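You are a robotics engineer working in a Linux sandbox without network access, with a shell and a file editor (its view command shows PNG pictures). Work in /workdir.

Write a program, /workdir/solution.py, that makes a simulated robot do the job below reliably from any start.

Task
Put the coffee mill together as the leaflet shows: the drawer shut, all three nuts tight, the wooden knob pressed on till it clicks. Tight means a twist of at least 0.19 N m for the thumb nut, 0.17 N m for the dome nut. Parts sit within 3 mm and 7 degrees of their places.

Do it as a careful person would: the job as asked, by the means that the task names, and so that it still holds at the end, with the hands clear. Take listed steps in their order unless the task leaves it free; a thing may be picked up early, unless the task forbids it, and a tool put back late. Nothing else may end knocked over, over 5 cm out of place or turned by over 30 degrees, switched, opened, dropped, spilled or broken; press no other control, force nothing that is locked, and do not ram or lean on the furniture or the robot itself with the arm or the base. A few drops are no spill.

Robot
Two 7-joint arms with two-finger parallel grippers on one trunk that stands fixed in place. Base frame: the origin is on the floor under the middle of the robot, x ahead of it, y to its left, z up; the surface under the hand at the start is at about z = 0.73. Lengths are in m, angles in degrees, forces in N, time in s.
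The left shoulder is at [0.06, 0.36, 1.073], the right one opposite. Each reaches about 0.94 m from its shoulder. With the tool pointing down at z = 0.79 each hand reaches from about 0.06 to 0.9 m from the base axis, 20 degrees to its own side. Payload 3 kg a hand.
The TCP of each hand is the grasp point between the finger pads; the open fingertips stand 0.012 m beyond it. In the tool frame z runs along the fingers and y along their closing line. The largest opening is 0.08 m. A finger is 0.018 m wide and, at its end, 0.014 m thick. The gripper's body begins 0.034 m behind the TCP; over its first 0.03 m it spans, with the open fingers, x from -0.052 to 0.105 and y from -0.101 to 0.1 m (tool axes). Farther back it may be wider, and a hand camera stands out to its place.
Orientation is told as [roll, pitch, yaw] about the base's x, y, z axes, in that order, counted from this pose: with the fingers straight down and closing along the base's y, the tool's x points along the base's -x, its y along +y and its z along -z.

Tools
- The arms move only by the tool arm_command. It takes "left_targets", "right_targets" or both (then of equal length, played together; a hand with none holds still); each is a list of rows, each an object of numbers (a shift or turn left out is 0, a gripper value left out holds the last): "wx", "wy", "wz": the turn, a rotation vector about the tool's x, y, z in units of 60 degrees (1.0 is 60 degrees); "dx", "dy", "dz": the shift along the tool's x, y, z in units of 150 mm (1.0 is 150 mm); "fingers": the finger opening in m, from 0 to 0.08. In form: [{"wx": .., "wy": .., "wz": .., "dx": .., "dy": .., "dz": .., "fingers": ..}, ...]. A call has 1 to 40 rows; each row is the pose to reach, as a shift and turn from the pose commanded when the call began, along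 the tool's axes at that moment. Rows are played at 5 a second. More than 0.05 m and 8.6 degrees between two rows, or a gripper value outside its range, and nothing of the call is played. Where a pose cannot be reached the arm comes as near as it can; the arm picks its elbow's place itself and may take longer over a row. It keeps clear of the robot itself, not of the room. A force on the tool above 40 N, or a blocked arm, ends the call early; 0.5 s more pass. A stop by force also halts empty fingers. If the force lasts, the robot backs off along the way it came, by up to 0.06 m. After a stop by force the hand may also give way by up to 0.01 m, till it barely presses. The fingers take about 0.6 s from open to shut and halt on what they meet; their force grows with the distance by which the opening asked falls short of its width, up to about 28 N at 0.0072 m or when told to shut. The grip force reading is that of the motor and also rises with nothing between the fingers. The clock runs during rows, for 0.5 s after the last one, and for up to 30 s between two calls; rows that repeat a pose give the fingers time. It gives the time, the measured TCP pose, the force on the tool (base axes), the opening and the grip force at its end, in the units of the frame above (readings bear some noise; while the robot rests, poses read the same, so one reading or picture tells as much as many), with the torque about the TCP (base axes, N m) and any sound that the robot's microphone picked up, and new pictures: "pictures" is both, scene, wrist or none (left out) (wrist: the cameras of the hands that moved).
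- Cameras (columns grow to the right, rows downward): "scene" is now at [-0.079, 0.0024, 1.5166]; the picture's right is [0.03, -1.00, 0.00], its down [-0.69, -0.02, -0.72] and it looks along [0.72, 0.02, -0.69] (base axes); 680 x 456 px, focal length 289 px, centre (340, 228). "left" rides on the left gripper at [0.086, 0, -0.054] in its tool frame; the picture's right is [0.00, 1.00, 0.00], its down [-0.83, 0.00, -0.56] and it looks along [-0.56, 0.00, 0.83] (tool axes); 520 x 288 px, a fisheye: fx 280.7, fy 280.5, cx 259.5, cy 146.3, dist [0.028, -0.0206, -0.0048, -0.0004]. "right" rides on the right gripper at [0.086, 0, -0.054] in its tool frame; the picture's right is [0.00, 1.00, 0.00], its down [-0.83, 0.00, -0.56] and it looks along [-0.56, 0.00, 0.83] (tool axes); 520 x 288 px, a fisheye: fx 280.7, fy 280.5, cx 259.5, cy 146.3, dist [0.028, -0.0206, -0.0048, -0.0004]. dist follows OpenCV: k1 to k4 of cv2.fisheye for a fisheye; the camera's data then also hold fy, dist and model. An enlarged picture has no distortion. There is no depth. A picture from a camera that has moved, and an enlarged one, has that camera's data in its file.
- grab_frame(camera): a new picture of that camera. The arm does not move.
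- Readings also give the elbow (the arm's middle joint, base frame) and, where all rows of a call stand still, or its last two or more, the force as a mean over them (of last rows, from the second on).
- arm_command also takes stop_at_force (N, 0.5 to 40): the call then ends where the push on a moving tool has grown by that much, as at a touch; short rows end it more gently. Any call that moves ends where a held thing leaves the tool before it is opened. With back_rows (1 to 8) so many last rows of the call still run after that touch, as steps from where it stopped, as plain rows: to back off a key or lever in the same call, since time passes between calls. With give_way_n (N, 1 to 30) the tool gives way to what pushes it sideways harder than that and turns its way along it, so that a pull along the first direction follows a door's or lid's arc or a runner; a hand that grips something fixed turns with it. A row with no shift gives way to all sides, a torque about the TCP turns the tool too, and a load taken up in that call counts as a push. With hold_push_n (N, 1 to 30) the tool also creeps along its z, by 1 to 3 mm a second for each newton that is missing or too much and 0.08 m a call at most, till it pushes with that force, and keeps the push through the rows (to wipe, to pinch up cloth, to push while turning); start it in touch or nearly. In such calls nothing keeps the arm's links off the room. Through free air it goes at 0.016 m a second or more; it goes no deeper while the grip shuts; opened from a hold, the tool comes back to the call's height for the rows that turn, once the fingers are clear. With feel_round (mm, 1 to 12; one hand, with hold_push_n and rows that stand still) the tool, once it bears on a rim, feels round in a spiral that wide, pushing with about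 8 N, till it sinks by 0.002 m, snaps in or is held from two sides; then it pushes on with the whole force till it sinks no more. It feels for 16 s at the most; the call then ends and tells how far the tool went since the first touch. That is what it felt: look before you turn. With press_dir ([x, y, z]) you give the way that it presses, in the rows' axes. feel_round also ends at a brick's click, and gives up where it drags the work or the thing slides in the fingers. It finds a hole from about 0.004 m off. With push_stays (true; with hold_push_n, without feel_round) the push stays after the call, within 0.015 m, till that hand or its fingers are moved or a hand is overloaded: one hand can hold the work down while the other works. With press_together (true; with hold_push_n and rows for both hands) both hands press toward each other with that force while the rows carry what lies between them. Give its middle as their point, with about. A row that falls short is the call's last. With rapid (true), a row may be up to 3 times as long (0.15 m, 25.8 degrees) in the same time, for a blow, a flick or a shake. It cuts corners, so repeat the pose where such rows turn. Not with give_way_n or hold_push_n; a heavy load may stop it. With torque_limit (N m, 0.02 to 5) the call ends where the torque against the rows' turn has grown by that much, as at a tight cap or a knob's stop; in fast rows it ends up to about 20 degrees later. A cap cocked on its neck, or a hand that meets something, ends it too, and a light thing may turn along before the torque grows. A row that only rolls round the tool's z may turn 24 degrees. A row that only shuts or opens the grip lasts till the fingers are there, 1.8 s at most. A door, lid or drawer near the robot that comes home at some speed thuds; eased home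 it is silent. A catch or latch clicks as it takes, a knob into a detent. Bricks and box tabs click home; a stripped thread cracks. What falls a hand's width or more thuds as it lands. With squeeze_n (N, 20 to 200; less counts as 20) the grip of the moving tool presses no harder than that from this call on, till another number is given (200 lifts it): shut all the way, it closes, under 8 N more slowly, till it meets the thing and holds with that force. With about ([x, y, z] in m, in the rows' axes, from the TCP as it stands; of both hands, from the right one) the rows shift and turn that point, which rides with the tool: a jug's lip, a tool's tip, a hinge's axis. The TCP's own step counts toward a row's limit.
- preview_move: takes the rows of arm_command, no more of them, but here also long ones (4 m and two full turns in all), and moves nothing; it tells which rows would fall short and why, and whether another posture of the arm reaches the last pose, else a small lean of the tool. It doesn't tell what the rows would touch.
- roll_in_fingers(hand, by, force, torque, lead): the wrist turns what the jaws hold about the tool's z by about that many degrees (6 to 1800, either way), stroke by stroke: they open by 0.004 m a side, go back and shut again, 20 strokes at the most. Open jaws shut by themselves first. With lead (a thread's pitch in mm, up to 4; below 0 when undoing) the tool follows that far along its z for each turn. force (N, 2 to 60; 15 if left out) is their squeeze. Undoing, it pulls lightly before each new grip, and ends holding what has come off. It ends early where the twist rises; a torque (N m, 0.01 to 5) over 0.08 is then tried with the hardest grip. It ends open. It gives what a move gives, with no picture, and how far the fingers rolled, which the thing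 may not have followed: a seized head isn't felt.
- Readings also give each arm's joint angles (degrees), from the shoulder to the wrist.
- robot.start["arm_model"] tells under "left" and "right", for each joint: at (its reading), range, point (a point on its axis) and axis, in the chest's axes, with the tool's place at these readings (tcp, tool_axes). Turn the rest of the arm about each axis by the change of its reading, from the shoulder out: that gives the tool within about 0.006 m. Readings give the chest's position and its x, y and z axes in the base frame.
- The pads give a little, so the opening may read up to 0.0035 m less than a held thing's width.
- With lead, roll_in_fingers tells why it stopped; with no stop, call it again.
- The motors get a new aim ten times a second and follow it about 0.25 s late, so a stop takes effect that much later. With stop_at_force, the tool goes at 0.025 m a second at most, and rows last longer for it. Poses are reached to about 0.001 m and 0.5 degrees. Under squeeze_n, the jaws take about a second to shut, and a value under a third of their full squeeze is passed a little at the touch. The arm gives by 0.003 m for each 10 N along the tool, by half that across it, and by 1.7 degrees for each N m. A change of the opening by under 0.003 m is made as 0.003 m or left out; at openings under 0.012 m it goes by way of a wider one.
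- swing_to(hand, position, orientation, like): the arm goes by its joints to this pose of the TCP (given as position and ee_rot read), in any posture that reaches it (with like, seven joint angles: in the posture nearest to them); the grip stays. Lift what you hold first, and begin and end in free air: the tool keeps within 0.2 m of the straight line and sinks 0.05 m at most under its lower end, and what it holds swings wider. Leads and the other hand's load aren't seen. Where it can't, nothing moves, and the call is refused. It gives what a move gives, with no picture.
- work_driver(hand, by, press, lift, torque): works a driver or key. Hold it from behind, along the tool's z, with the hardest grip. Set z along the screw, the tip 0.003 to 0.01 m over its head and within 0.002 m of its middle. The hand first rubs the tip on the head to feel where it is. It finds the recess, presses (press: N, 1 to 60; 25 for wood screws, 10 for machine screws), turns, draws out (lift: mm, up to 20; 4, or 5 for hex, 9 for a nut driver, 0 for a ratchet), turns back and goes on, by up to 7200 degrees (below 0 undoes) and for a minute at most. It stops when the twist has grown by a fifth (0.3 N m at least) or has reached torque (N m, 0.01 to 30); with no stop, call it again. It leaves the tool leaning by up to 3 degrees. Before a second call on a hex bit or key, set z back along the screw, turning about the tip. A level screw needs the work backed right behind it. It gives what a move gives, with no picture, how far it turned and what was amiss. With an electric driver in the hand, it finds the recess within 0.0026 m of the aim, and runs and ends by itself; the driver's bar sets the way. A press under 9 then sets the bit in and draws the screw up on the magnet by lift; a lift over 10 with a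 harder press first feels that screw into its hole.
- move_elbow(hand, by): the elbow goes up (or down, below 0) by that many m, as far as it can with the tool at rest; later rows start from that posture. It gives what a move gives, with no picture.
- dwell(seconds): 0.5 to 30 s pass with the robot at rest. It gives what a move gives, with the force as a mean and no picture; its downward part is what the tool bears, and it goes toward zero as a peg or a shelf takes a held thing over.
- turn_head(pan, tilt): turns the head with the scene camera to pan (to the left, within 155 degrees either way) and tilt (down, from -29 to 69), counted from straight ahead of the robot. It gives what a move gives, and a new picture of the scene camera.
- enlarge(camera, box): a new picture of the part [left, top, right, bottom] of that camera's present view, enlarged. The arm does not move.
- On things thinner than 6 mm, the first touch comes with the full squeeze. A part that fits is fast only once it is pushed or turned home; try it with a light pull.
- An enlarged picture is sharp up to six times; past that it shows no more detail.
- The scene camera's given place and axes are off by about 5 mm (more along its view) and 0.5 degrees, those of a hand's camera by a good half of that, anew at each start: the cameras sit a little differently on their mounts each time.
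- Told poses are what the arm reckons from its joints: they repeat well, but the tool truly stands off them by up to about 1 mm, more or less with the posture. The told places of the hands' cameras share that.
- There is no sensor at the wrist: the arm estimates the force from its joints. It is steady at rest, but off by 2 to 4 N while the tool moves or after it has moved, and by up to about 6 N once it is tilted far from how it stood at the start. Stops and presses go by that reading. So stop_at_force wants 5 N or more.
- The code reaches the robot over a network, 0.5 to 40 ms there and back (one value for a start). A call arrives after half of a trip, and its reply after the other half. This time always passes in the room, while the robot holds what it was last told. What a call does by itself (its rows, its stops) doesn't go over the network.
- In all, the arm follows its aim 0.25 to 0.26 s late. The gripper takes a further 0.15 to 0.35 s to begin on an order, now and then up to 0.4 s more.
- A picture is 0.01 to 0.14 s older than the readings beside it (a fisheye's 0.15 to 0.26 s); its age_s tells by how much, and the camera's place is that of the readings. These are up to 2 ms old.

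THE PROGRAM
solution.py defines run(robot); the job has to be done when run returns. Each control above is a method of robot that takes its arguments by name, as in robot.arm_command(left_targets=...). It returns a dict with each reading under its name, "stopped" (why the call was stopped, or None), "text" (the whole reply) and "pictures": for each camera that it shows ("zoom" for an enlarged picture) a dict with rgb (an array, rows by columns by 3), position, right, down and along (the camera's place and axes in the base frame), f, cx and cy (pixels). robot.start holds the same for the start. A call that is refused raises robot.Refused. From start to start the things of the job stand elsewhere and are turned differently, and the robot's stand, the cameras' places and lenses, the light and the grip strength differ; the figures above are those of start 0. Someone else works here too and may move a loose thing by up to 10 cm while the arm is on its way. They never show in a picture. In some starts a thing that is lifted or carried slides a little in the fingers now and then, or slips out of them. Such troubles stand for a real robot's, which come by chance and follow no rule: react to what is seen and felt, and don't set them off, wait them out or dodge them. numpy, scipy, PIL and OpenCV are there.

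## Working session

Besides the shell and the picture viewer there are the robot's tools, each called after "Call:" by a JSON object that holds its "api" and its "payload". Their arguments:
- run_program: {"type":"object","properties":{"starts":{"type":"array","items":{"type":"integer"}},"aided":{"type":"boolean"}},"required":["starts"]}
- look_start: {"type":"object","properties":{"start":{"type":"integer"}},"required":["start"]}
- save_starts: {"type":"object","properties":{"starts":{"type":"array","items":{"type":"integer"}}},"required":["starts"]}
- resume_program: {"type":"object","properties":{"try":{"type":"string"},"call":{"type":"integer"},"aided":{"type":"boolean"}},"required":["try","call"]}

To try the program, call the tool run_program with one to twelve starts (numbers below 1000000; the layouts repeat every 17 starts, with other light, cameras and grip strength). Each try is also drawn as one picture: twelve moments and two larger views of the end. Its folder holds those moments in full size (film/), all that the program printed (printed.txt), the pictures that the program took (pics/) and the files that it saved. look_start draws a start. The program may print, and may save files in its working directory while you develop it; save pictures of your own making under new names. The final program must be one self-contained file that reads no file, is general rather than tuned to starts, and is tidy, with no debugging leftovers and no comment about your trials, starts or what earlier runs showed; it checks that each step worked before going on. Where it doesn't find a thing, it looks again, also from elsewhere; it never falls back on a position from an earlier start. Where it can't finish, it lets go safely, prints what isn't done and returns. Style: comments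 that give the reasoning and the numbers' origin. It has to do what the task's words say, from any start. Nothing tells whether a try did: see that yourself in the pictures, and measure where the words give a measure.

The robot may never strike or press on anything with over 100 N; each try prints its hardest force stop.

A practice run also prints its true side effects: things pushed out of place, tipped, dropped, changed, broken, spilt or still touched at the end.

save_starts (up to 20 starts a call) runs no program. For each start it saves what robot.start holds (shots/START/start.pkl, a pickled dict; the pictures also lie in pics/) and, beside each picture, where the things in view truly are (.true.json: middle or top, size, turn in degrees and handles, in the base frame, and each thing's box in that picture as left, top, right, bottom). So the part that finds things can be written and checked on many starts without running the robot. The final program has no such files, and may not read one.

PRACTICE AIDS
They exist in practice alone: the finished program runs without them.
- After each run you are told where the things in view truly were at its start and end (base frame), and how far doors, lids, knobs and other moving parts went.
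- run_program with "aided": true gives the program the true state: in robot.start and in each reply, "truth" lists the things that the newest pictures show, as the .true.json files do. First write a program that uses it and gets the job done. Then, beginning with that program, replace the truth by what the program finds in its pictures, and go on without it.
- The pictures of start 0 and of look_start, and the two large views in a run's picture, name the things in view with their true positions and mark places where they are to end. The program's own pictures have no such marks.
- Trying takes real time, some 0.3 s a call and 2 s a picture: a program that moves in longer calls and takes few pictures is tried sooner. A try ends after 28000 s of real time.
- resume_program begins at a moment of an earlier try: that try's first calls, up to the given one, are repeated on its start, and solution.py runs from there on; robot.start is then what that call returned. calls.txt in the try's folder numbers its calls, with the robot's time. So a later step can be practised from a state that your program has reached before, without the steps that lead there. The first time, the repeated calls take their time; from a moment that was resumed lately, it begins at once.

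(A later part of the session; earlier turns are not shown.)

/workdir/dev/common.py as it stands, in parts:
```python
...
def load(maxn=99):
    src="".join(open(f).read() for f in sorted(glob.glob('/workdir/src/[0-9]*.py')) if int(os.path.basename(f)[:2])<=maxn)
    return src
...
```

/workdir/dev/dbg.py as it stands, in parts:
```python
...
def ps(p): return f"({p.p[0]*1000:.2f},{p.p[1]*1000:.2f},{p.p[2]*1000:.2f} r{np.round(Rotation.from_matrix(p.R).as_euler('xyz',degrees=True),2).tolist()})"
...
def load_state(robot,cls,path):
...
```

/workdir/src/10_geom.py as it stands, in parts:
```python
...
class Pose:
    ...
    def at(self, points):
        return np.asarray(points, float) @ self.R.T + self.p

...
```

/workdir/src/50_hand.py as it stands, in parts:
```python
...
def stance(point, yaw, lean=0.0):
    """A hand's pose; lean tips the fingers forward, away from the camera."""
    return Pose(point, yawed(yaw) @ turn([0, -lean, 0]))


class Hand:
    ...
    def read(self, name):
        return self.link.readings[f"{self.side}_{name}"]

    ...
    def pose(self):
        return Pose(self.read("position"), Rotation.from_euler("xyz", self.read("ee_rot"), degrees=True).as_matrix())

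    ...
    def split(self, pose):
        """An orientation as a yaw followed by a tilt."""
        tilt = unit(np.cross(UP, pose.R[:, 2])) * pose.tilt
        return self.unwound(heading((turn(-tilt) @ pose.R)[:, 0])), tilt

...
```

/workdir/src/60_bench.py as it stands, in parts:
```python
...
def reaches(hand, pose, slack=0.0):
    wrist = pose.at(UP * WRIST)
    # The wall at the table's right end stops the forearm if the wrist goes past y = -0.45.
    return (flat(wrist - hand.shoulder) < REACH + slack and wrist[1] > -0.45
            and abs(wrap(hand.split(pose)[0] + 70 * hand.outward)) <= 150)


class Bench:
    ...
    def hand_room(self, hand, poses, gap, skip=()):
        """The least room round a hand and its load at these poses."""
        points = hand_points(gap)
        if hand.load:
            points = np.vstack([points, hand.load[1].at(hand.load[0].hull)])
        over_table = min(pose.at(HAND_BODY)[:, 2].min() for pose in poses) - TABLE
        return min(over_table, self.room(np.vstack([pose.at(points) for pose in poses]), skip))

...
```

```bash
cd /workdir; cat dev/mk.sh dev/dbg.py dev/x4.py dev/x5.py dev/x6.py
```

```text
#!/bin/bash
# mk.sh EXPERIMENT : builds solution.py from the modules, the helpers and an experiment
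cd /workdir; cat src/[0-9]*.py dev/dbg.py "$@" > solution.py; python3 -m py_compile solution.py

# ---- development helpers (not part of the final program)
import pickle, os, time
SHAPES={'mill case':CASE,'mill drawer':DRAWER,'ring burr':RING_BURR,'cone burr':CONE_BURR,'copper hopper':HOPPER,'brass bush':BUSH,'setting ring':SETTING_RING,'steel collar':COLLAR,'crank':CRANK,'thumb nut':THUMB_NUT,'dome nut':DOME_NUT,'wooden knob':KNOB}
def true_pose(t):
    sh=SHAPES[t['name']]; P=upright([0,0,0],t['yaw']+90); m=P.at(sh.middle)
    return upright([t['centre'][0]-m[0],t['centre'][1]-m[1],t['foot_top_z'][0]],t['yaw']+90)
def truth(link,name,k=0):
    L=[t for t in link.readings.get('truth',[]) if t['name']==name]
    return L[k] if len(L)>k else None
def tsay(link,*names):
    for t in link.readings.get('truth',[]):
        if t['name'] in names: print('   T',t['name'],t['centre'],'yaw',t['yaw']+90,'tilt',t['tilt'],t['foot_top_z'])
def ps(p): return f"({p.p[0]*1000:.2f},{p.p[1]*1000:.2f},{p.p[2]*1000:.2f} r{np.round(Rotation.from_matrix(p.R).as_euler('xyz',degrees=True),2).tolist()})"
def say(h,tag='',goal=None):
    r=h.link.readings
    e='' if goal is None else f" err {np.round((h.pose.p-goal.p)*1000,2).tolist()} {np.round(turn_vector(h.pose.R@goal.R.T),2).tolist()}"
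    print(f"{tag} {h.side[0]} t{r['clock']:.0f} {ps(h.pose)}{e} F{h.read('contact_force')} T{h.read('ft_torque')} gap {h.gap} {h.read('grasp_force')}", r['stopped'] or '')
def extra(h):
    t=h.link.readings['text'].split('\n')
    print('   |',' | '.join(x for x in t if not x.startswith(('left','right','chest','head','clock','truth')))[:600])
_n=[0]
def draw(v,items,tag=''):
    im=(255*(v.rgb/255.)**0.7).astype(np.uint8).copy()
    for sh,po in items:
        _,px,n=v.outline(sh,po)
        for p in px: cv2.circle(im,tuple(np.round(p*16).astype(int)),14,(0,255,255),-1,cv2.LINE_AA,4)
    _n[0]+=1
    cv2.imwrite(f'v{_n[0]:03d}_{tag}.jpg',im[::-1,::-1,::-1])
def shot(link,cam,box=None,tag=''):
    r=link.call('enlarge',camera=cam,box=box)['pictures']['zoom'] if box else link.robot.grab_frame(camera=cam)['pictures'][cam]
    _n[0]+=1; im=(255*(r['rgb']/255.)**0.7).astype(np.uint8)
    cv2.imwrite(f'v{_n[0]:03d}_{tag}.jpg',im[:,:,::-1] if cam=='scene' else im[::-1,::-1,::-1])
NAMES={id(v):k.split()[-1] if k.split()[-1] not in('burr','nut') else k.split()[0] for k,v in SHAPES.items()}
TRUE={'case':'mill case','drawer':'mill drawer','hopper':'copper hopper'}
_fit=fit_shape; VERB=[1]; KEEP=[1]; _saved=[]
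def fit_shape(views,shape,pose,spread,reach,mount_spread=(0,)*6):
    f=_fit(views,shape,pose,spread,reach,mount_spread)
    if VERB[0]:
        nm=NAMES.get(id(shape),'?')
        d=(f.pose.p-pose.p)*1000
        print(f"  fit[{_n[0]+1}] {nm} {ps(f.pose)} d{np.round(d,2).tolist()} sup{np.round(f.support,2).tolist()}"+(f" mount {ps(f.mount)}" if any(mount_spread) else ''))
        if KEEP[0]: pickle.dump((nm,pk(f.pose),pk(f.mount),[(v.rgb,pk(v.camera),v.f,v.centre,[(NAMES.get(id(a)),pk(b)) for a,b in v.screens]) for v in views]),open(f'f{_n[0]+1:03d}_{nm}.pkl','wb'))
        v=views[-1]; c=v.camera; v.camera=c@f.mount; draw(v,[(shape,f.pose)],nm); v.camera=c
    return f
_go=Hand.go
def go(self,*a,**k):
    r=_go(self,*a,**k)
    if not r: say(self,'  STOP')
    return r
Hand.go=go
def from_truth(job):
    seen={}
    for p in job.bench.parts:
        nm=TRUE.get(p.name,p.name); k=seen.get(nm,0); seen[nm]=k+1
        t=truth(job.link,nm,k)
        if t: p.pose=true_pose(t)
def pk(p): return None if p is None else (p.p,p.R)
def upk(t): return None if t is None else Pose(*t)
def save_state(job,tag):
    st=dict(parts=[(pk(p.pose),p.held,p.fitted) for p in job.bench.parts],hands=[(pk(h.eye),pk(h.aim),h.load and (NAMES[id(h.load[0])],pk(h.load[1])),pk(getattr(h,'seen',None)),h.lens,pk(h.told_eye)) for h in (job.left,job.right)],calls=CALLS[0])
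    pickle.dump(st,open(f'state_{tag}.pkl','wb')); print('== state',tag,'call',CALLS[0],'t',job.link.readings['clock'])
CALLS=[0]; _call=Link.call
def call(self,name,**k):
    CALLS[0]+=1; return _call(self,name,**k)
Link.call=call
def load_state(robot,cls,path):
    st=pickle.load(open(path,'rb')); CALLS[0]=st['calls']
    robot.start=dict(robot.start); pics={}
    for s,h in zip(('left','right'),st['hands']): pics[s]=h[4]
    robot.start['pictures']=pics
    job=cls(robot)
    for p,(a,b,c) in zip(job.bench.parts,st['parts']): p.pose,p.held,p.fitted=upk(a),b,c
    for h,(e,a,l,s,_,*te) in zip((job.left,job.right),st['hands']):
        h.told_eye=upk(te[0]) if te else Pose([-.086,0,.0544],Rotation.from_euler('xyz',[145.66,-0.06,89.95],degrees=True).as_matrix())
        h.eye,h.aim,h.seen=upk(e),upk(a),upk(s); h.load=l and ([v for v in SHAPES.values() if NAMES[id(v)]==l[0]][0],upk(l[1]))
    return job

_inh=Handler.in_hand
def in_hand(self,h,part):
    VERB[0]=0; r=_inh(self,h,part); VERB[0]=1
    print('  in hand',part.name,'was',ps(h.load[1]),'seen',r and ps(r))
    return r
Handler.in_hand=in_hand
def run(robot):
    J=Handler(robot); B=J.bench; L,R=J.left,J.right; link=J.link; from_truth(J)
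    J.calibrate(R,B.ring_burr); B.travel(R,stance([.62,-.15,.92],0))
    J.calibrate(L,B.drawer); J.take(L,B.drawer,(15,)); print('held',ps(L.load[1])); L.load=(DRAWER,L.seen)
    B.travel(L,stance([.6,.33,.83],0,15))
    C=B.case.pose; g=C@stance(B.case.grip,0,15)
    J.measure(R,B.case,[g.raised(.09)],0.06); C=B.case.pose; g=C@stance(B.case.grip,0,15)
    R.go(g.raised(.02)); R.go(g,stride=5*MM,stop_at_force=8); R.set_fingers(0.0,6)
    C2=upright([0.68,0.085,TABLE],-15)
    R.go(C2@C.inverse()@g,stride=8*MM); R.set_fingers(0.06,4); R.go(R.aim.raised(.04)); B.case.pose=C2
    B.park(R)
    save_state(J,'case')
    held=L.load[1]
    def hand_at(x,up=0): return (B.case.pose@Pose([x*MM,0,(12.5+up)*MM]))@held.inverse()
    J.measure(L,B.case,[hand_at(-60,130),hand_at(-110,110)])
    B.travel(L,hand_at(-200),rest=4); held=J.in_hand(L,B.drawer); L.load=(DRAWER,held)
    L.go(hand_at(-183),rest=2); L.trim(hand_at(-183),held.at([.114,0,0]))
    for x in (-176,-160,-112):
        L.go(hand_at(x),stride=4*MM,stop_at_force=8); say(L,str(x),hand_at(x)); tsay(link,'mill case','mill drawer')
    L.go(hand_at(-112,-2.5)); J.let_go(L,B.drawer); L.go(L.aim@Pose([0,0,.05])); tsay(link,'mill case','mill drawer')
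    C=B.case.pose; push=lambda x:C@stance([x*MM,0,38*MM],0,25)
    L.go(push(-150).raised(.05),push(-150),fingers=0.0,rest=2)
    for x in (-106,-102,-100,-98): L.go(push(x),stride=4*MM,stop_at_force=8); say(L,str(x)); extra(L); tsay(link,'mill case','mill drawer')
    L.go(push(-130),push(-130).raised(.06),rest=4); B.drawer.pose=C@Pose([-.065,0,.01])
    v=L.look(C.at([-.06,0,.04]),.09,B.screens()); f=fit_shape([v],CASE,C,(3,3,0,0,0,2),3); B.case.pose=f.pose; v.screens=[(CASE,f.pose)]; d=fit_shape([v],DRAWER,f.pose@Pose([-.065,0,.01]),(3,1,1,0,0,1),3); print(ps(f.pose.inverse()@d.pose))
    B.park(L)
    save_state(J,'drawer')
    J.calibrate(R,B.case); J.take(R,B.ring_burr); print('held',ps(R.load[1]),R.gap)
    J.measure(R,B.case,J.both_sides(R,B.case.pose.p,TABLE+.17,30))
    C=B.case.pose; goal=stance(C.at([0,0,.07]),30)@upright(R.load[1].p).inverse()
    R.go(goal.raised(.019),rest=4); J.in_hand(R,B.ring_burr); R.trim(goal.raised(.019)); R.go(goal.raised(-.002),stride=3*MM,stop_at_force=6); say(R,'ring',goal); J.let_go(R,B.ring_burr); R.go(R.aim.raised(.04),rest=4); tsay(link,'mill case','ring burr')
    v=J.sight(R,B.ring_burr); fit_shape([v],RING_BURR,B.ring_burr.pose,(2,2,2,0,0,0),2)
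    shot(link,'right',[180,100,340,260],'pin')
    save_state(J,'ring')
def lower(J,h,part,goal_of,entry,tip=(0,0,0),force=6,off=(0,0,0)):
    B=J.bench
    B.travel(h,goal_of().raised(entry+.006),rest=4)
    seen=J.in_hand(h,part); print(' geom',ps(h.load[1]),'\n seen0',ps(h.seen),'\n seen1',ps(seen))
    g=goal_of().shifted(np.array(off)*MM)
    h.go(g.raised(entry+.002),stride=4*MM); h.trim(g.raised(entry+.002),h.load[1].at(tip))
    h.go(g.raised(-.0015),stride=3*MM,stop_at_force=force); say(h,part.name,g)
def run(robot):
    J=load_state(robot,Handler,'/workdir/runs/014_start0/state_case.pkl'); B=J.bench; L,R=J.left,J.right; link=J.link
    for h in (L,R): h.told_eye=Pose([-.086,0,.0544],Rotation.from_euler('xyz',[145.66,-0.06,89.95],degrees=True).as_matrix())
    held=L.load[1]
    def hand_at(x,up=0): return (B.case.pose@Pose([x*MM,0,(12.5+up)*MM]))@held.inverse()
    J.measure(L,B.case,[hand_at(-60,130),hand_at(-110,110)])
    B.travel(L,hand_at(-200),rest=4); held=J.in_hand(L,B.drawer); L.load=(DRAWER,held)
    L.go(hand_at(-183),rest=2); L.trim(hand_at(-183),held.at([.114,0,0]))
    L.go(hand_at(-165),stride=4*MM,stop_at_force=8,rest=4)
    v=L.look(B.case.pose.at([-.065,0,.05]),.09); fit_shape([v],CASE,B.case.pose,(1,1,.5,0,0,.5),1.5); fit_shape([v],CASE,B.case.pose@Pose([-.014,0,0]),(1,1,.5,0,0,.5),1.5)
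    L.go(hand_at(-110),stride=5*MM,stop_at_force=8)
    L.go(hand_at(-110,-2.5)); J.let_go(L,B.drawer); L.go(L.aim@Pose([0,0,.04])); tsay(link,'mill case','mill drawer')
    C=B.case.pose; push=lambda x:C@stance([x*MM,0,38*MM],0,25)
    L.go(push(-160).raised(.04),push(-160),fingers=0.0,rest=2)
    for x in (-108,-104,-102,-100): L.go(push(x),stride=5*MM,stop_at_force=8); say(L,str(x)); extra(L); tsay(link,'mill case','mill drawer')
    L.go(push(-130),push(-130).raised(.09),rest=4,fingers=0.08); B.drawer.pose=C@Pose([-.065,0,.01])
    v=L.look(C.at([-.06,0,.04]),.09,B.screens()); f=fit_shape([v],CASE,C,(3,3,0,0,0,2),3); B.case.pose=f.pose; v.screens=v.screens[-1:]+[(CASE,f.pose)]; d=fit_shape([v],DRAWER,f.pose@Pose([-.065,0,.01]),(3,1,1,0,0,1),3); print(ps(f.pose.inverse()@d.pose))
    B.park(L)
    J.calibrate(R,B.case)
    save_state(J,'drawer')
    J.take(R,B.ring_burr); print('gap',R.gap)
    J.measure(R,B.case,J.both_sides(R,B.case.pose.p,TABLE+.17,30))
    lower(J,R,B.ring_burr,lambda:stance(B.case.pose.at([0,0,.07]),30)@upright(R.load[1].p).inverse(),.016)
    J.let_go(R,B.ring_burr); R.go(R.aim.raised(.05),rest=4); tsay(link,'mill case','ring burr')
    v=J.sight(R,B.ring_burr); fit_shape([v],RING_BURR,B.ring_burr.pose,(2,2,2,0,0,0),2)
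    save_state(J,'ring')
    J.take(R,B.cone_burr); print('gap',R.gap)
    J.measure(R,B.case,J.both_sides(R,B.case.pose.p,TABLE+.21,30))
    k=wrap(B.case.pose.yaw+R.load[1].inverse().yaw-30,90); print(k)
    lower(J,R,B.cone_burr,lambda:stance(B.case.pose.at([0,0,.063]),30+k)@upright(R.load[1].p).inverse(),.008)
    tsay(link,'mill case','ring burr','cone burr')
    J.let_go(R,B.cone_burr); R.go(R.aim.raised(.05),rest=4); tsay(link,'mill case','ring burr','cone burr')
    v=J.sight(R,B.cone_burr); fit_shape([v],CONE_BURR,B.cone_burr.pose,(1,1,2,1,1,5),2)
    save_state(J,'cone')
def lower(J,h,part,goal_of,entry,tip=(0,0,0),force=6,off=(0,0,0),cam=False):
    B=J.bench
    B.travel(h,goal_of().raised(entry+.006),rest=4)
    seen=J.in_hand(h,part)
    if cam: h.load=(part.shape,seen)
    g=goal_of().shifted(np.array(off)*MM)
    h.go(g.raised(entry+.002),stride=4*MM); h.trim(g.raised(entry+.002),h.load[1].at(tip))
    h.go(g.raised(-.0015),stride=3*MM,stop_at_force=force); say(h,part.name,g)
def run(robot):
    J=load_state(robot,Handler,'/workdir/runs/015_start0/state_cone.pkl'); B=J.bench; L,R=J.left,J.right; link=J.link
    B.case.pose=B.case.pose.raised(TABLE-B.case.pose.p[2])
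    B.park(R)
    J.measure(L,B.case,J.both_sides(L,B.case.pose.p,TABLE+.21,-30))
    J.take(L,B.hopper,(-35,)); say(L,'hopper'); L.load=(HOPPER,L.seen)
    def goal():
        gs=[B.case.pose@upright([0,0,.085],a)@L.load[1].inverse() for a in (45,225)]
        return [g for g in gs if reaches(L,g)][0]
    g=goal().raised(.11); C=B.case.pose
    J.measure(L,B.case,[g.swung([0,0,70],C.p),g]); B.case.pose=C
    lower(J,L,B.hopper,goal,.092,cam=True); tsay(link,'mill case','copper hopper','cone burr'); shot(link,'left',None,'hop')
    J.let_go(L,B.hopper); L.go(L.aim.raised(.07),stride=10*MM,rest=4); tsay(link,'mill case','copper hopper','cone burr')
    v=J.sight(L,B.hopper); fit_shape([v],HOPPER,B.hopper.pose,(2,2,2,0,0,2),2)
    save_state(J,'hopper')
    nut=B.thumb_nuts[0]
    J.take(L,nut); say(L,'nut')
    J.measure(L,B.case,J.both_sides(L,B.case.pose.p,TABLE+.225,-30))
    C=B.case.pose; fw=C.yaw-45
    stud=C.at([-.05,.05,.101])
    goal=lambda:stance(stud,fw+45)@upright(L.load[1].p).inverse()
    B.travel(L,goal().raised(.02),rest=4); J.in_hand(L,nut)
    v=L.look(stud,.03,B.screens([B.case])); fit_shape([v],CASE,C,(1,1,0,0,0,0),1)
    L.go(goal().raised(.002),stride=4*MM); L.trim(goal().raised(.002))
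    L.go(goal().raised(-.012),stride=2*MM,stop_at_force=6); say(L,'on stud',goal()); tsay(link,'thumb nut')
    save_state(J,'nut_on')
    for by in (90,180,360):
        link.call('roll_in_fingers',hand='left',by=by,force=15,lead=1.0); say(L,f'roll {by}',goal()); extra(L); tsay(link,'thumb nut','mill case')
    shot(link,'left',None,'nut')
```

```bash
cd /workdir; ls runs/016_start0 runs/016_start0/film runs/015_start0; tail -12 runs/015_start0/calls.txt; tail -12 runs/015_start0/printed.txt
```

```text
runs/015_start0:
calls.txt
film
film.png
pics
printed.txt
solution.py
state_cone.pkl
state_drawer.pkl
state_ring.pkl
v001_case.jpg
v002_drawer.jpg
v003_drawer.jpg
v004_drawer.jpg
v005_case.jpg
v006_case.jpg
v007_case.jpg
v008_drawer.jpg
v009_case.jpg
v010_ring.jpg
v011_ring.jpg
v012_ring.jpg
v013_ring.jpg
v014_ring.jpg
v015_case.jpg
v016_ring.jpg
v017_ring.jpg
v018_ring.jpg
v019_ring.jpg
v020_cone.jpg
v021_cone.jpg
v022_cone.jpg
v023_cone.jpg
v024_cone.jpg
v025_case.jpg
v026_cone.jpg
v027_cone.jpg
v028_cone.jpg
v029_cone.jpg

runs/016_start0:
calls.txt
f001_case.pkl
film
film.png
pics
printed.txt
solution.py
v001_case.jpg

runs/016_start0/film:
00_84s.png
01_97s.png
02_105s.png
03_121s.png
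04_130s.png
05_153s.png
06_161s.png
07_184s.png
08_195s.png
09_218s.png
10_230s.png
11_251s.png
123 220.6 s arm_command
124 220.6 s enlarge
125 227.0 s arm_command
126 227.0 s enlarge
127 229.4 s arm_command
128 229.4 s enlarge
129 230.7 s arm_command
130 231.7 s arm_command
131 233.0 s arm_command
132 234.5 s arm_command
133 236.2 s arm_command
134 236.2 s enlarge
 geom (-0.21,-0.15,-88.05 r[-0.09, -0.05, -30.59]) 
 seen0 (0.38,0.05,-87.79 r[-0.05, 0.26, -30.57]) 
 seen1 (0.33,0.09,-87.83 r[-0.05, 0.33, -30.58])
cone burr r t233 (686.60,84.60,881.10 r[-0.0, -0.1, 15.5]) err [0.1, -0.15, 0.62] [0.03, -0.1, 0.08] F[2.3, -1.4, 4.5] T[0.18, 0.17, 0.18] gap 0.01 28.2 
   T mill case [0.686, 0.084, 0.78] yaw -15.0 tilt 0 [0.73, 0.831]
   T ring burr [0.687, 0.085, 0.811] yaw -11.0 tilt 0 [0.799, 0.823]
   T cone burr [0.686, 0.085, 0.85] yaw -16.0 tilt 0 [0.793, 0.907]
   T mill case [0.686, 0.084, 0.78] yaw -15.0 tilt 0 [0.73, 0.831]
   T ring burr [0.687, 0.085, 0.811] yaw -11.0 tilt 0 [0.799, 0.823]
   T cone burr [0.686, 0.085, 0.85] yaw -16.0 tilt 0 [0.793, 0.907]
  fit[29] cone (686.63,84.88,793.29 r[0.04, 0.16, -14.84]) d[0.04, 0.45, 0.25] sup[0.91]
== state cone call 134 t 236.2
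```

View /workdir/runs/016_start0/film.png

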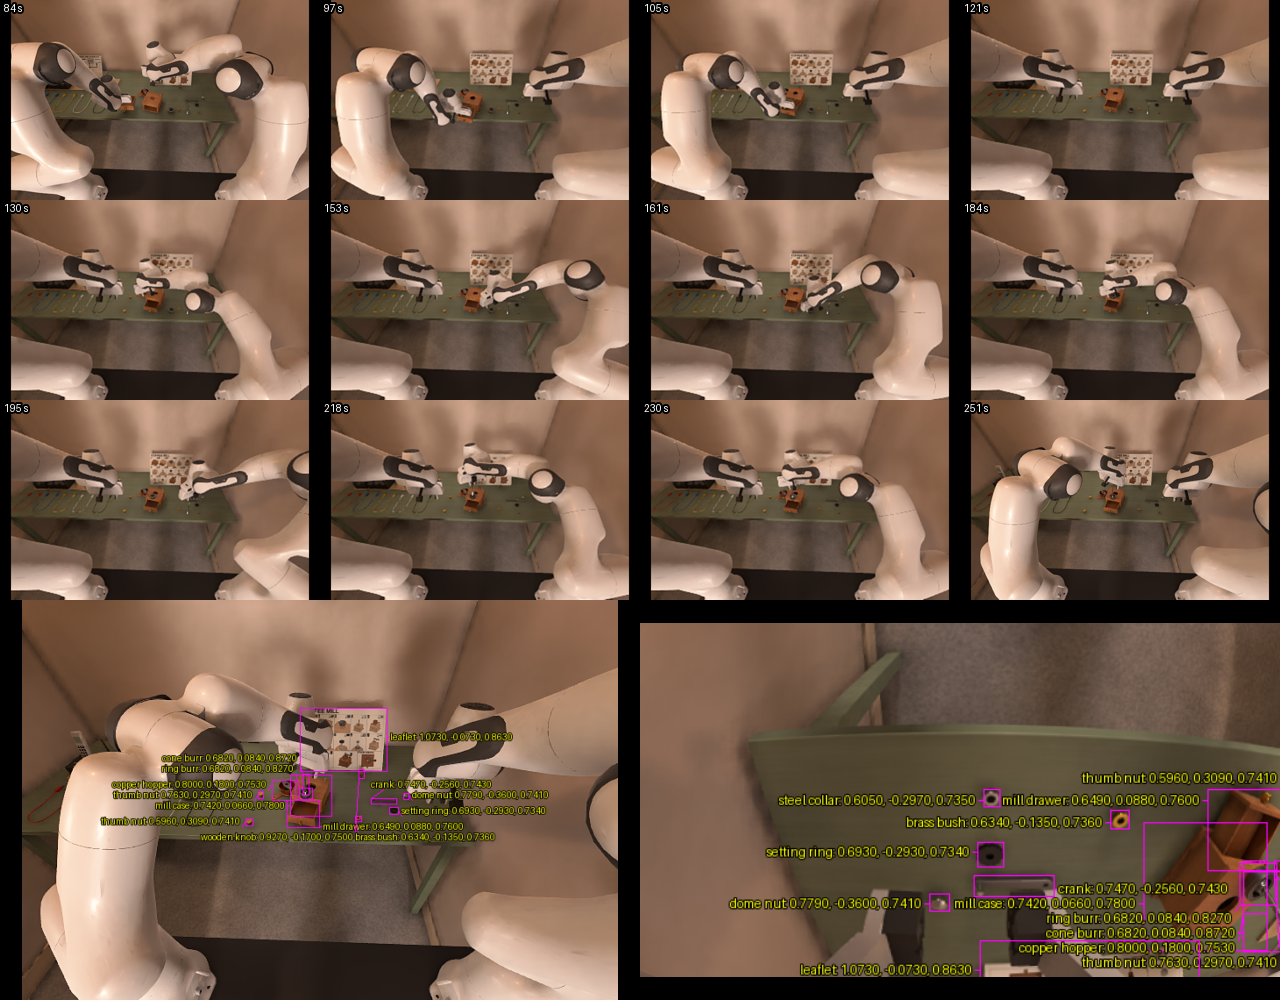

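```bash
cd /workdir; diff <(cut -d' ' -f1,2,4 runs/015_start0/calls.txt) <(cut -d' ' -f1,2,4 runs/016_start0/calls.txt) | head -30; sed -n 44,56p runs/015_start0/calls.txt; sed -n 44,56p runs/016_start0/calls.txt
```

```text
65,134c65,140
< 65 109.0 arm_command
< 66 111.8 arm_command
< 67 114.5 arm_command
< 68 115.2 arm_command
< 69 115.9 arm_command
< 70 116.6 arm_command
< 71 118.7 arm_command
< 72 118.7 enlarge
< 73 120.4 arm_command
< 74 122.3 arm_command
< 75 126.8 arm_command
< 76 126.9 enlarge
< 77 127.6 arm_command
< 78 131.5 arm_command
< 79 131.5 enlarge
< 80 132.3 arm_command
< 81 136.2 arm_command
< 82 136.2 enlarge
< 83 137.0 arm_command
< 84 140.7 arm_command
< 85 140.7 enlarge
< 86 141.6 arm_command
< 87 146.8 arm_command
< 88 146.8 enlarge
< 89 153.9 arm_command
< 90 153.9 enlarge
< 91 154.7 arm_command
< 92 160.8 arm_command
< 93 160.8 enlarge
44 79.1 s arm_command
45 81.5 s arm_command
46 82.5 s arm_command
47 83.9 s arm_command
48 86.8 s arm_command
49 87.9 s arm_command
50 90.4 s arm_command
51 90.4 s enlarge
52 92.4 s arm_command
53 92.4 s enlarge
54 95.2 s arm_command
55 95.2 s enlarge
56 97.0 s arm_command
44 79.1 s arm_command
45 81.5 s arm_command
46 82.5 s arm_command
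47 83.9 s arm_command
48 86.8 s arm_command
49 87.9 s arm_command
50 90.4 s arm_command
51 90.4 s enlarge
52 92.4 s arm_command
53 92.4 s enlarge
54 95.2 s arm_command
55 95.2 s enlarge
56 97.0 s arm_command
```

```bash
cd /workdir; paste <(sed -n 55,75p runs/015_start0/calls.txt) <(sed -n 55,75p runs/016_start0/calls.txt); head -40 runs/015_start0/printed.txt; head -5 runs/016_start0/calls.txt
```

```text
55 95.2 s enlarge	55 95.2 s enlarge
56 97.0 s arm_command	56 97.0 s arm_command
57 97.9 s arm_command	57 97.9 s arm_command
58 98.8 s arm_command	58 98.8 s arm_command
59 99.7 s arm_command	59 99.7 s arm_command
60 102.0 s arm_command	60 102.0 s arm_command
61 102.0 s enlarge	61 102.0 s enlarge
62 105.1 s arm_command	62 105.1 s arm_command
63 105.8 s arm_command	63 105.8 s arm_command
64 107.5 s arm_command	64 107.5 s arm_command
65 109.0 s arm_command	65 108.4 s arm_command
66 111.8 s arm_command	66 110.4 s arm_command
67 114.5 s arm_command	67 113.1 s arm_command
68 115.2 s arm_command	68 113.8 s arm_command
69 115.9 s arm_command	69 114.5 s arm_command
70 116.6 s arm_command	70 115.2 s arm_command
71 118.7 s arm_command	71 117.4 s arm_command
72 118.7 s enlarge	72 117.4 s enlarge
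73 120.4 s arm_command	73 119.0 s arm_command
74 122.3 s arm_command	74 120.9 s arm_command
75 126.8 s arm_command	75 125.5 s arm_command
  fit[1] case (682.19,84.75,729.81 r[0.0, 0.0, -14.97]) d[2.19, -0.25, -0.19] sup[0.79, 0.8]
  fit[2] drawer (-37.38,-51.63,-28.30 r[0.16, 14.94, 0.17]) d[-0.96, 0.15, -0.55] sup[0.66]
  fit[3] drawer (-37.81,-51.65,-28.66 r[0.15, 17.13, -0.13]) d[0.02, 0.13, 0.14] sup[0.79]
  fit[4] drawer (-37.62,-51.68,-29.01 r[0.01, 17.0, -0.29]) d[-0.48, 0.1, 0.77] sup[0.83]
  fit[5] case (682.25,85.35,728.77 r[0.0, 0.0, -15.19]) d[0.06, 0.6, -1.05] sup[0.9]
  fit[6] case (668.86,88.55,729.73 r[0.0, 0.0, -15.04]) d[0.19, 0.18, -0.08] sup[0.58]
   T mill case [0.683, 0.085, 0.78] yaw -15.0 tilt 0 [0.73, 0.831]
   T mill drawer [0.618, 0.102, 0.763] yaw -15.0 tilt 0 [0.74, 0.786]
-108 l t114 (577.70,112.30,767.60 r[0.0, -25.0, -15.0]) F[-1.1, 0.9, -2.0] T[-0.18, -0.19, -0.27] gap 0.0 22.0 
   | 
   T mill case [0.683, 0.085, 0.78] yaw -15.0 tilt 0 [0.73, 0.831]
   T mill drawer [0.658, 0.092, 0.763] yaw -15.0 tilt 0 [0.74, 0.786]
-104 l t115 (581.80,111.70,768.00 r[0.0, -25.1, -14.9]) F[-1.5, -0.5, -0.7] T[-0.02, -0.13, -0.15] gap 0.0 21.9 
   | 
   T mill case [0.683, 0.085, 0.78] yaw -15.0 tilt 0 [0.73, 0.831]
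   T mill drawer [0.663, 0.091, 0.763] yaw -15.0 tilt 0 [0.74, 0.786]
-102 l t116 (583.70,110.90,767.90 r[0.0, -25.0, -15.0]) F[-2.6, 0.9, -2.0] T[-0.13, -0.08, -0.25] gap 0.0 21.5 
   | 
   T mill case [0.684, 0.085, 0.78] yaw -15.0 tilt 0 [0.73, 0.831]
   T mill drawer [0.664, 0.09, 0.763] yaw -15.0 tilt 0 [0.74, 0.786]
-100 l t117 (585.40,110.70,768.20 r[0.0, -25.0, -14.9]) F[-1.6, 1.2, -1.2] T[-0.1, 0.07, -0.26] gap 0.0 22.1 
   | 
   T mill case [0.686, 0.084, 0.78] yaw -15.0 tilt 0 [0.73, 0.831]
   T mill drawer [0.666, 0.09, 0.763] yaw -15.0 tilt 0 [0.74, 0.786]
  fit[7] case (685.13,84.37,729.81 r[0.0, 0.0, -15.23]) d[2.94, -0.38, 0.0] sup[0.42]
  fit[8] drawer (623.10,101.59,739.97 r[0.0, 0.0, -15.2]) d[0.69, 0.14, 0.15] sup[0.55]
(-64.37,0.32,10.15 r[0.0, 0.0, 0.02])
  fit[9] case (686.03,84.40,729.81 r[0.01, -0.02, -15.22]) d[0.9, 0.03, 0.0] sup[0.95, 0.91, 0.96, 0.89, 0.94] mount (0.16,-0.18,-0.62 r[-0.24, -0.04, -0.08])
== state drawer call 88 t 146.8
  fit[10] ring (615.69,-67.59,730.72 r[0.0, 0.0, 6.0]) d[0.18, 0.12, 0.72] sup[0.98, 0.98]
  fit[11] ring (615.81,-67.62,730.72 r[0.0, 0.0, 6.0]) d[0.12, -0.04, 0.0] sup[0.94]
  fit[12] ring (-0.34,-0.03,-29.52 r[0.02, 0.12, -36.8]) d[-0.07, -0.03, 0.25] sup[0.9]
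  fit[13] ring (-0.34,-0.03,-29.52 r[0.02, 0.12, -36.8]) d[-0.07, -0.03, 0.25] sup[0.9]
  fit[14] ring (0.63,-0.00,-30.15 r[0.44, -0.83, -36.8]) d[-1.66, -0.0, 0.61] sup[0.9]
gap 0.053
  fit[15] case (686.22,84.58,729.63 r[0.0, 0.0, -15.24]) d[0.19, 0.19, -0.19] sup[0.82, 0.84]
  fit[16] ring (-0.39,0.03,-29.79 r[0.17, 0.3, -36.8]) d[-0.13, 0.03, -0.01] sup[0.92]
  fit[17] ring (-0.39,0.03,-29.79 r[0.17, 0.3, -36.8]) d[-0.13, 0.03, -0.01] sup[0.92]
  fit[18] ring (0.40,-0.08,-30.22 r[0.47, -0.82, -36.8]) d[-1.89, -0.08, 0.53] sup[0.88]
 geom (-0.27,0.00,-29.78 r[-0.06, 0.08, -36.8]) 
1 4.5 s arm_command
2 4.5 s enlarge
3 8.4 s arm_command
4 8.4 s enlarge
5 9.2 s arm_command
```

```bash
cd /workdir; cat > solution.py <<'E'
def run(robot):
    print(robot.start['text'][:1500]); print(robot.start['stopped'])
    for t in robot.start.get('truth',[]):
        if 'mill' in t['name']: print(t['name'],t['centre'],t['yaw'],t['tilt'])
E
```

```text
(no output)
```

Call:
{"api": "resume_program", "payload": {"try": "016_start0", "call": 65, "aided": true}}

```text
start 0: the program ran to its end; ended at 108 s after 0 calls; force stops 0; side effects: none; picture: runs/017_start0/film.png
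truly, at the start (base frame, m): mill case middle [0.783, -0.041, 0.78], turned -117.0 degrees; mill drawer middle [0.632, 0.194, 0.753], turned -83.0 degrees; ring burr middle [0.616, -0.068, 0.742], turned -84.0 degrees; cone burr middle [0.604, -0.199, 0.787], turned -89.0 degrees; copper hopper middle [0.818, 0.169, 0.753], turned -71.0 degrees; brass bush middle [0.634, -0.135, 0.736], turned -117.0 degrees; setting ring middle [0.693, -0.293, 0.734], turned -83.0 degrees; steel collar middle [0.605, -0.297, 0.735], turned -72.0 degrees; crank middle [0.747, -0.256, 0.743], turned -93.0 degrees; thumb nut middle [0.596, 0.309, 0.741], turned -80.0 degrees; thumb nut middle [0.763, 0.297, 0.741], turned -89.0 degrees; dome nut middle [0.779, -0.36, 0.741], turned -83.0 degrees; wooden knob middle [0.927, -0.17, 0.75], turned -80.0 degrees
truly, at the end (base frame, m): mill case middle [0.747, 0.066, 0.78], turned -105.0 degrees; mill drawer middle [0.616, 0.102, 0.758], turned -104.0 degrees; ring burr middle [0.616, -0.068, 0.742], turned -84.0 degrees; cone burr middle [0.604, -0.199, 0.787], turned -89.0 degrees; copper hopper middle [0.823, 0.171, 0.753], turned -64.0 degrees; brass bush middle [0.634, -0.135, 0.736], turned -117.0 degrees; setting ring middle [0.693, -0.293, 0.734], turned -83.0 degrees; steel collar middle [0.605, -0.297, 0.735], turned -72.0 degrees; crank middle [0.747, -0.256, 0.743], turned -93.0 degrees; thumb nut middle [0.596, 0.309, 0.741], turned -80.0 degrees; thumb nut middle [0.763, 0.297, 0.741], turned -89.0 degrees; dome nut middle [0.779, -0.36, 0.741], turned -83.0 degrees; wooden knob middle [0.927, -0.17, 0.75], turned -80.0 degrees; black plug middle [0.778, 0.486, 0.736], turned -90.0 degrees; black lead middle [0.656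, 0.534, 0.732]
clock: 108.4
left_position: [0.6045, 0.1594, 0.8169]
left_ee_rot: [0.0, -17.0, -14.9]
left_contact_force: [-1.6, 0.3, 0.1]
left_ft_torque: [-0.02, -0.03, 0.09]
left_finger_gap: 0.0207
left_grasp_force: 0.0
left_joint angles: [3.1, 28.6, 12.3, 128.5, -39.9, 8.3, 37.0]
left_elbow: [0.2809, 0.3299, 1.3119]
right_position: [0.4801, -0.3297, 1.0]
right_ee_rot: [0.1, 0.0, 0.0]
right_contact_force: [0.4, -1.2, 1.7]
right_ft_torque: [0.19, -0.06, 0.12]
right_finger_gap: 0.0597
right_grasp_force: 0.1
right_joint angles: [-3.7, -16.4, 7.8, 147.7, 3.1, 48.6, 1.7]
right_elbow: [0.0502, -0.3482, 1.399]
left joints allow a turn about the tool's z of: [270.0, -160.0]
chest position: [-0.0002, 0.0, 1.073]
chest axes: [[1.0, 0.0001, 0.0], [-0.0001, 1.0, 0.0001], [0.0, -0.0001, 1.0]]
head pan, tilt: [1.7, 43.6]
None
mill case [0.747, 0.066, 0.78] -105.0 0
mill drawer [0.616, 0.102, 0.758] -104.0 5
```

```bash
cd /workdir; cat > dev/off.py <<'E'
# offline: the modules and helpers with a fake robot
import sys,glob,pickle,types
exec(''.join(open(f).read() for f in sorted(glob.glob('/workdir/src/[0-9]*.py')))+open('/workdir/dev/dbg.py').read())
import json
def fake(start):
    r=types.SimpleNamespace(); r.start=pickle.load(open(f'/workdir/shots/{start}/start.pkl','rb'))
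    T={}
    for f in glob.glob(f'/workdir/shots/{start}/pics/*.true.json')+glob.glob(f'/workdir/shots/{start}/*.true.json'):
        d=json.load(open(f)); d=d if isinstance(d,list) else d.get('things',d)
        for t in d: T[(t['name'],tuple(t['centre']))]=t
    r.start['truth']=list(T.values()); return r
E
ls shots/0 shots/0/*; cat > /tmp/a.py <<'E'
exec(open('/workdir/dev/off.py').read())
r=fake(0); J=load_state(r,Handler,'/workdir/runs/015_start0/state_cone.pkl'); B=J.bench; L=J.left
p=B.hopper; print(ps(p.pose))
for yaw in p.pose.yaw+np.array([0,180]):
    g=stance(p.pose.at(p.grip),yaw,-35); print(yaw,L.split(g)[0],reaches(L,g),B.hand_room(L,[g],.036,[p]))
E
python3 /tmp/a.py; grep -h "allow a turn" -r runs/*/printed.txt | sort | uniq -c | head -20; python3 - <<'E'
import pickle
s=pickle.load(open('/workdir/shots/0/start.pkl','rb'))
for j in s['arm_model']['left']['joints'] if 'joints' in s['arm_model']['left'] else [s['arm_model']['left']]: print(j)
print(s['arm_model']['left'].keys())
E
```

```text
shots/0/start.pkl

shots/0:
pics
start.pkl

shots/0/pics:
000_left.json
000_left.png
000_left.true.json
000_right.json
000_right.png
000_right.true.json
000_scene.json
000_scene.png
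000_scene.true.json
(818.00,169.00,730.00 r[0.0, 0.0, 19.0])
19.0 19.0 False 0.029509407141753624
199.0 -161.0 True -0.020768174853066625
      1 left joints allow a turn about the tool's z of: [240.0, -130.0]
      1 left joints allow a turn about the tool's z of: [270.0, -160.0]
      1 right joints allow a turn about the tool's z of: [120.0, -270.0]
      1 right joints allow a turn about the tool's z of: [70.0, -290.0]
{'at': [17.69, 9.77, 4.15, 100.33, -0.76, 69.89, 22.06], 'range': [[-164.0, 164.0], [-99.0, 99.0], [-164.0, 164.0], [6.0, 174.0], [-164.0, 164.0], [-33.0, 179.0], [-209.0, 119.0]], 'point': [[0.06, 0.36, 0.0], [0.06, 0.36, 0.0], [0.1111, 0.3437, 0.3114], [0.1866, 0.3134, 0.2974], [0.5475, 0.1684, 0.2431], [0.5475, 0.1684, 0.2431], [0.6292, 0.1354, 0.1362]], 'axis': [[0.0, 0.0, -1.0], [0.3038, 0.9527, 0.0], [-0.1618, 0.0516, -0.9855], [0.371, 0.9286, -0.0123], [-0.8707, 0.3524, 0.3432], [0.3752, 0.9269, 0.0002], [-0.0007, 0.0001, 1.0]], 'slides': [False, False, False, False, False, False, False], 'tcp': [0.6293, 0.1354, 0.0362], 'tool_axes': [[-1.0, -0.0004, -0.0007], [-0.0004, 1.0, -0.0001], [0.0007, -0.0001, -1.0]]}
dict_keys(['at', 'range', 'point', 'axis', 'slides', 'tcp', 'tool_axes'])
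```

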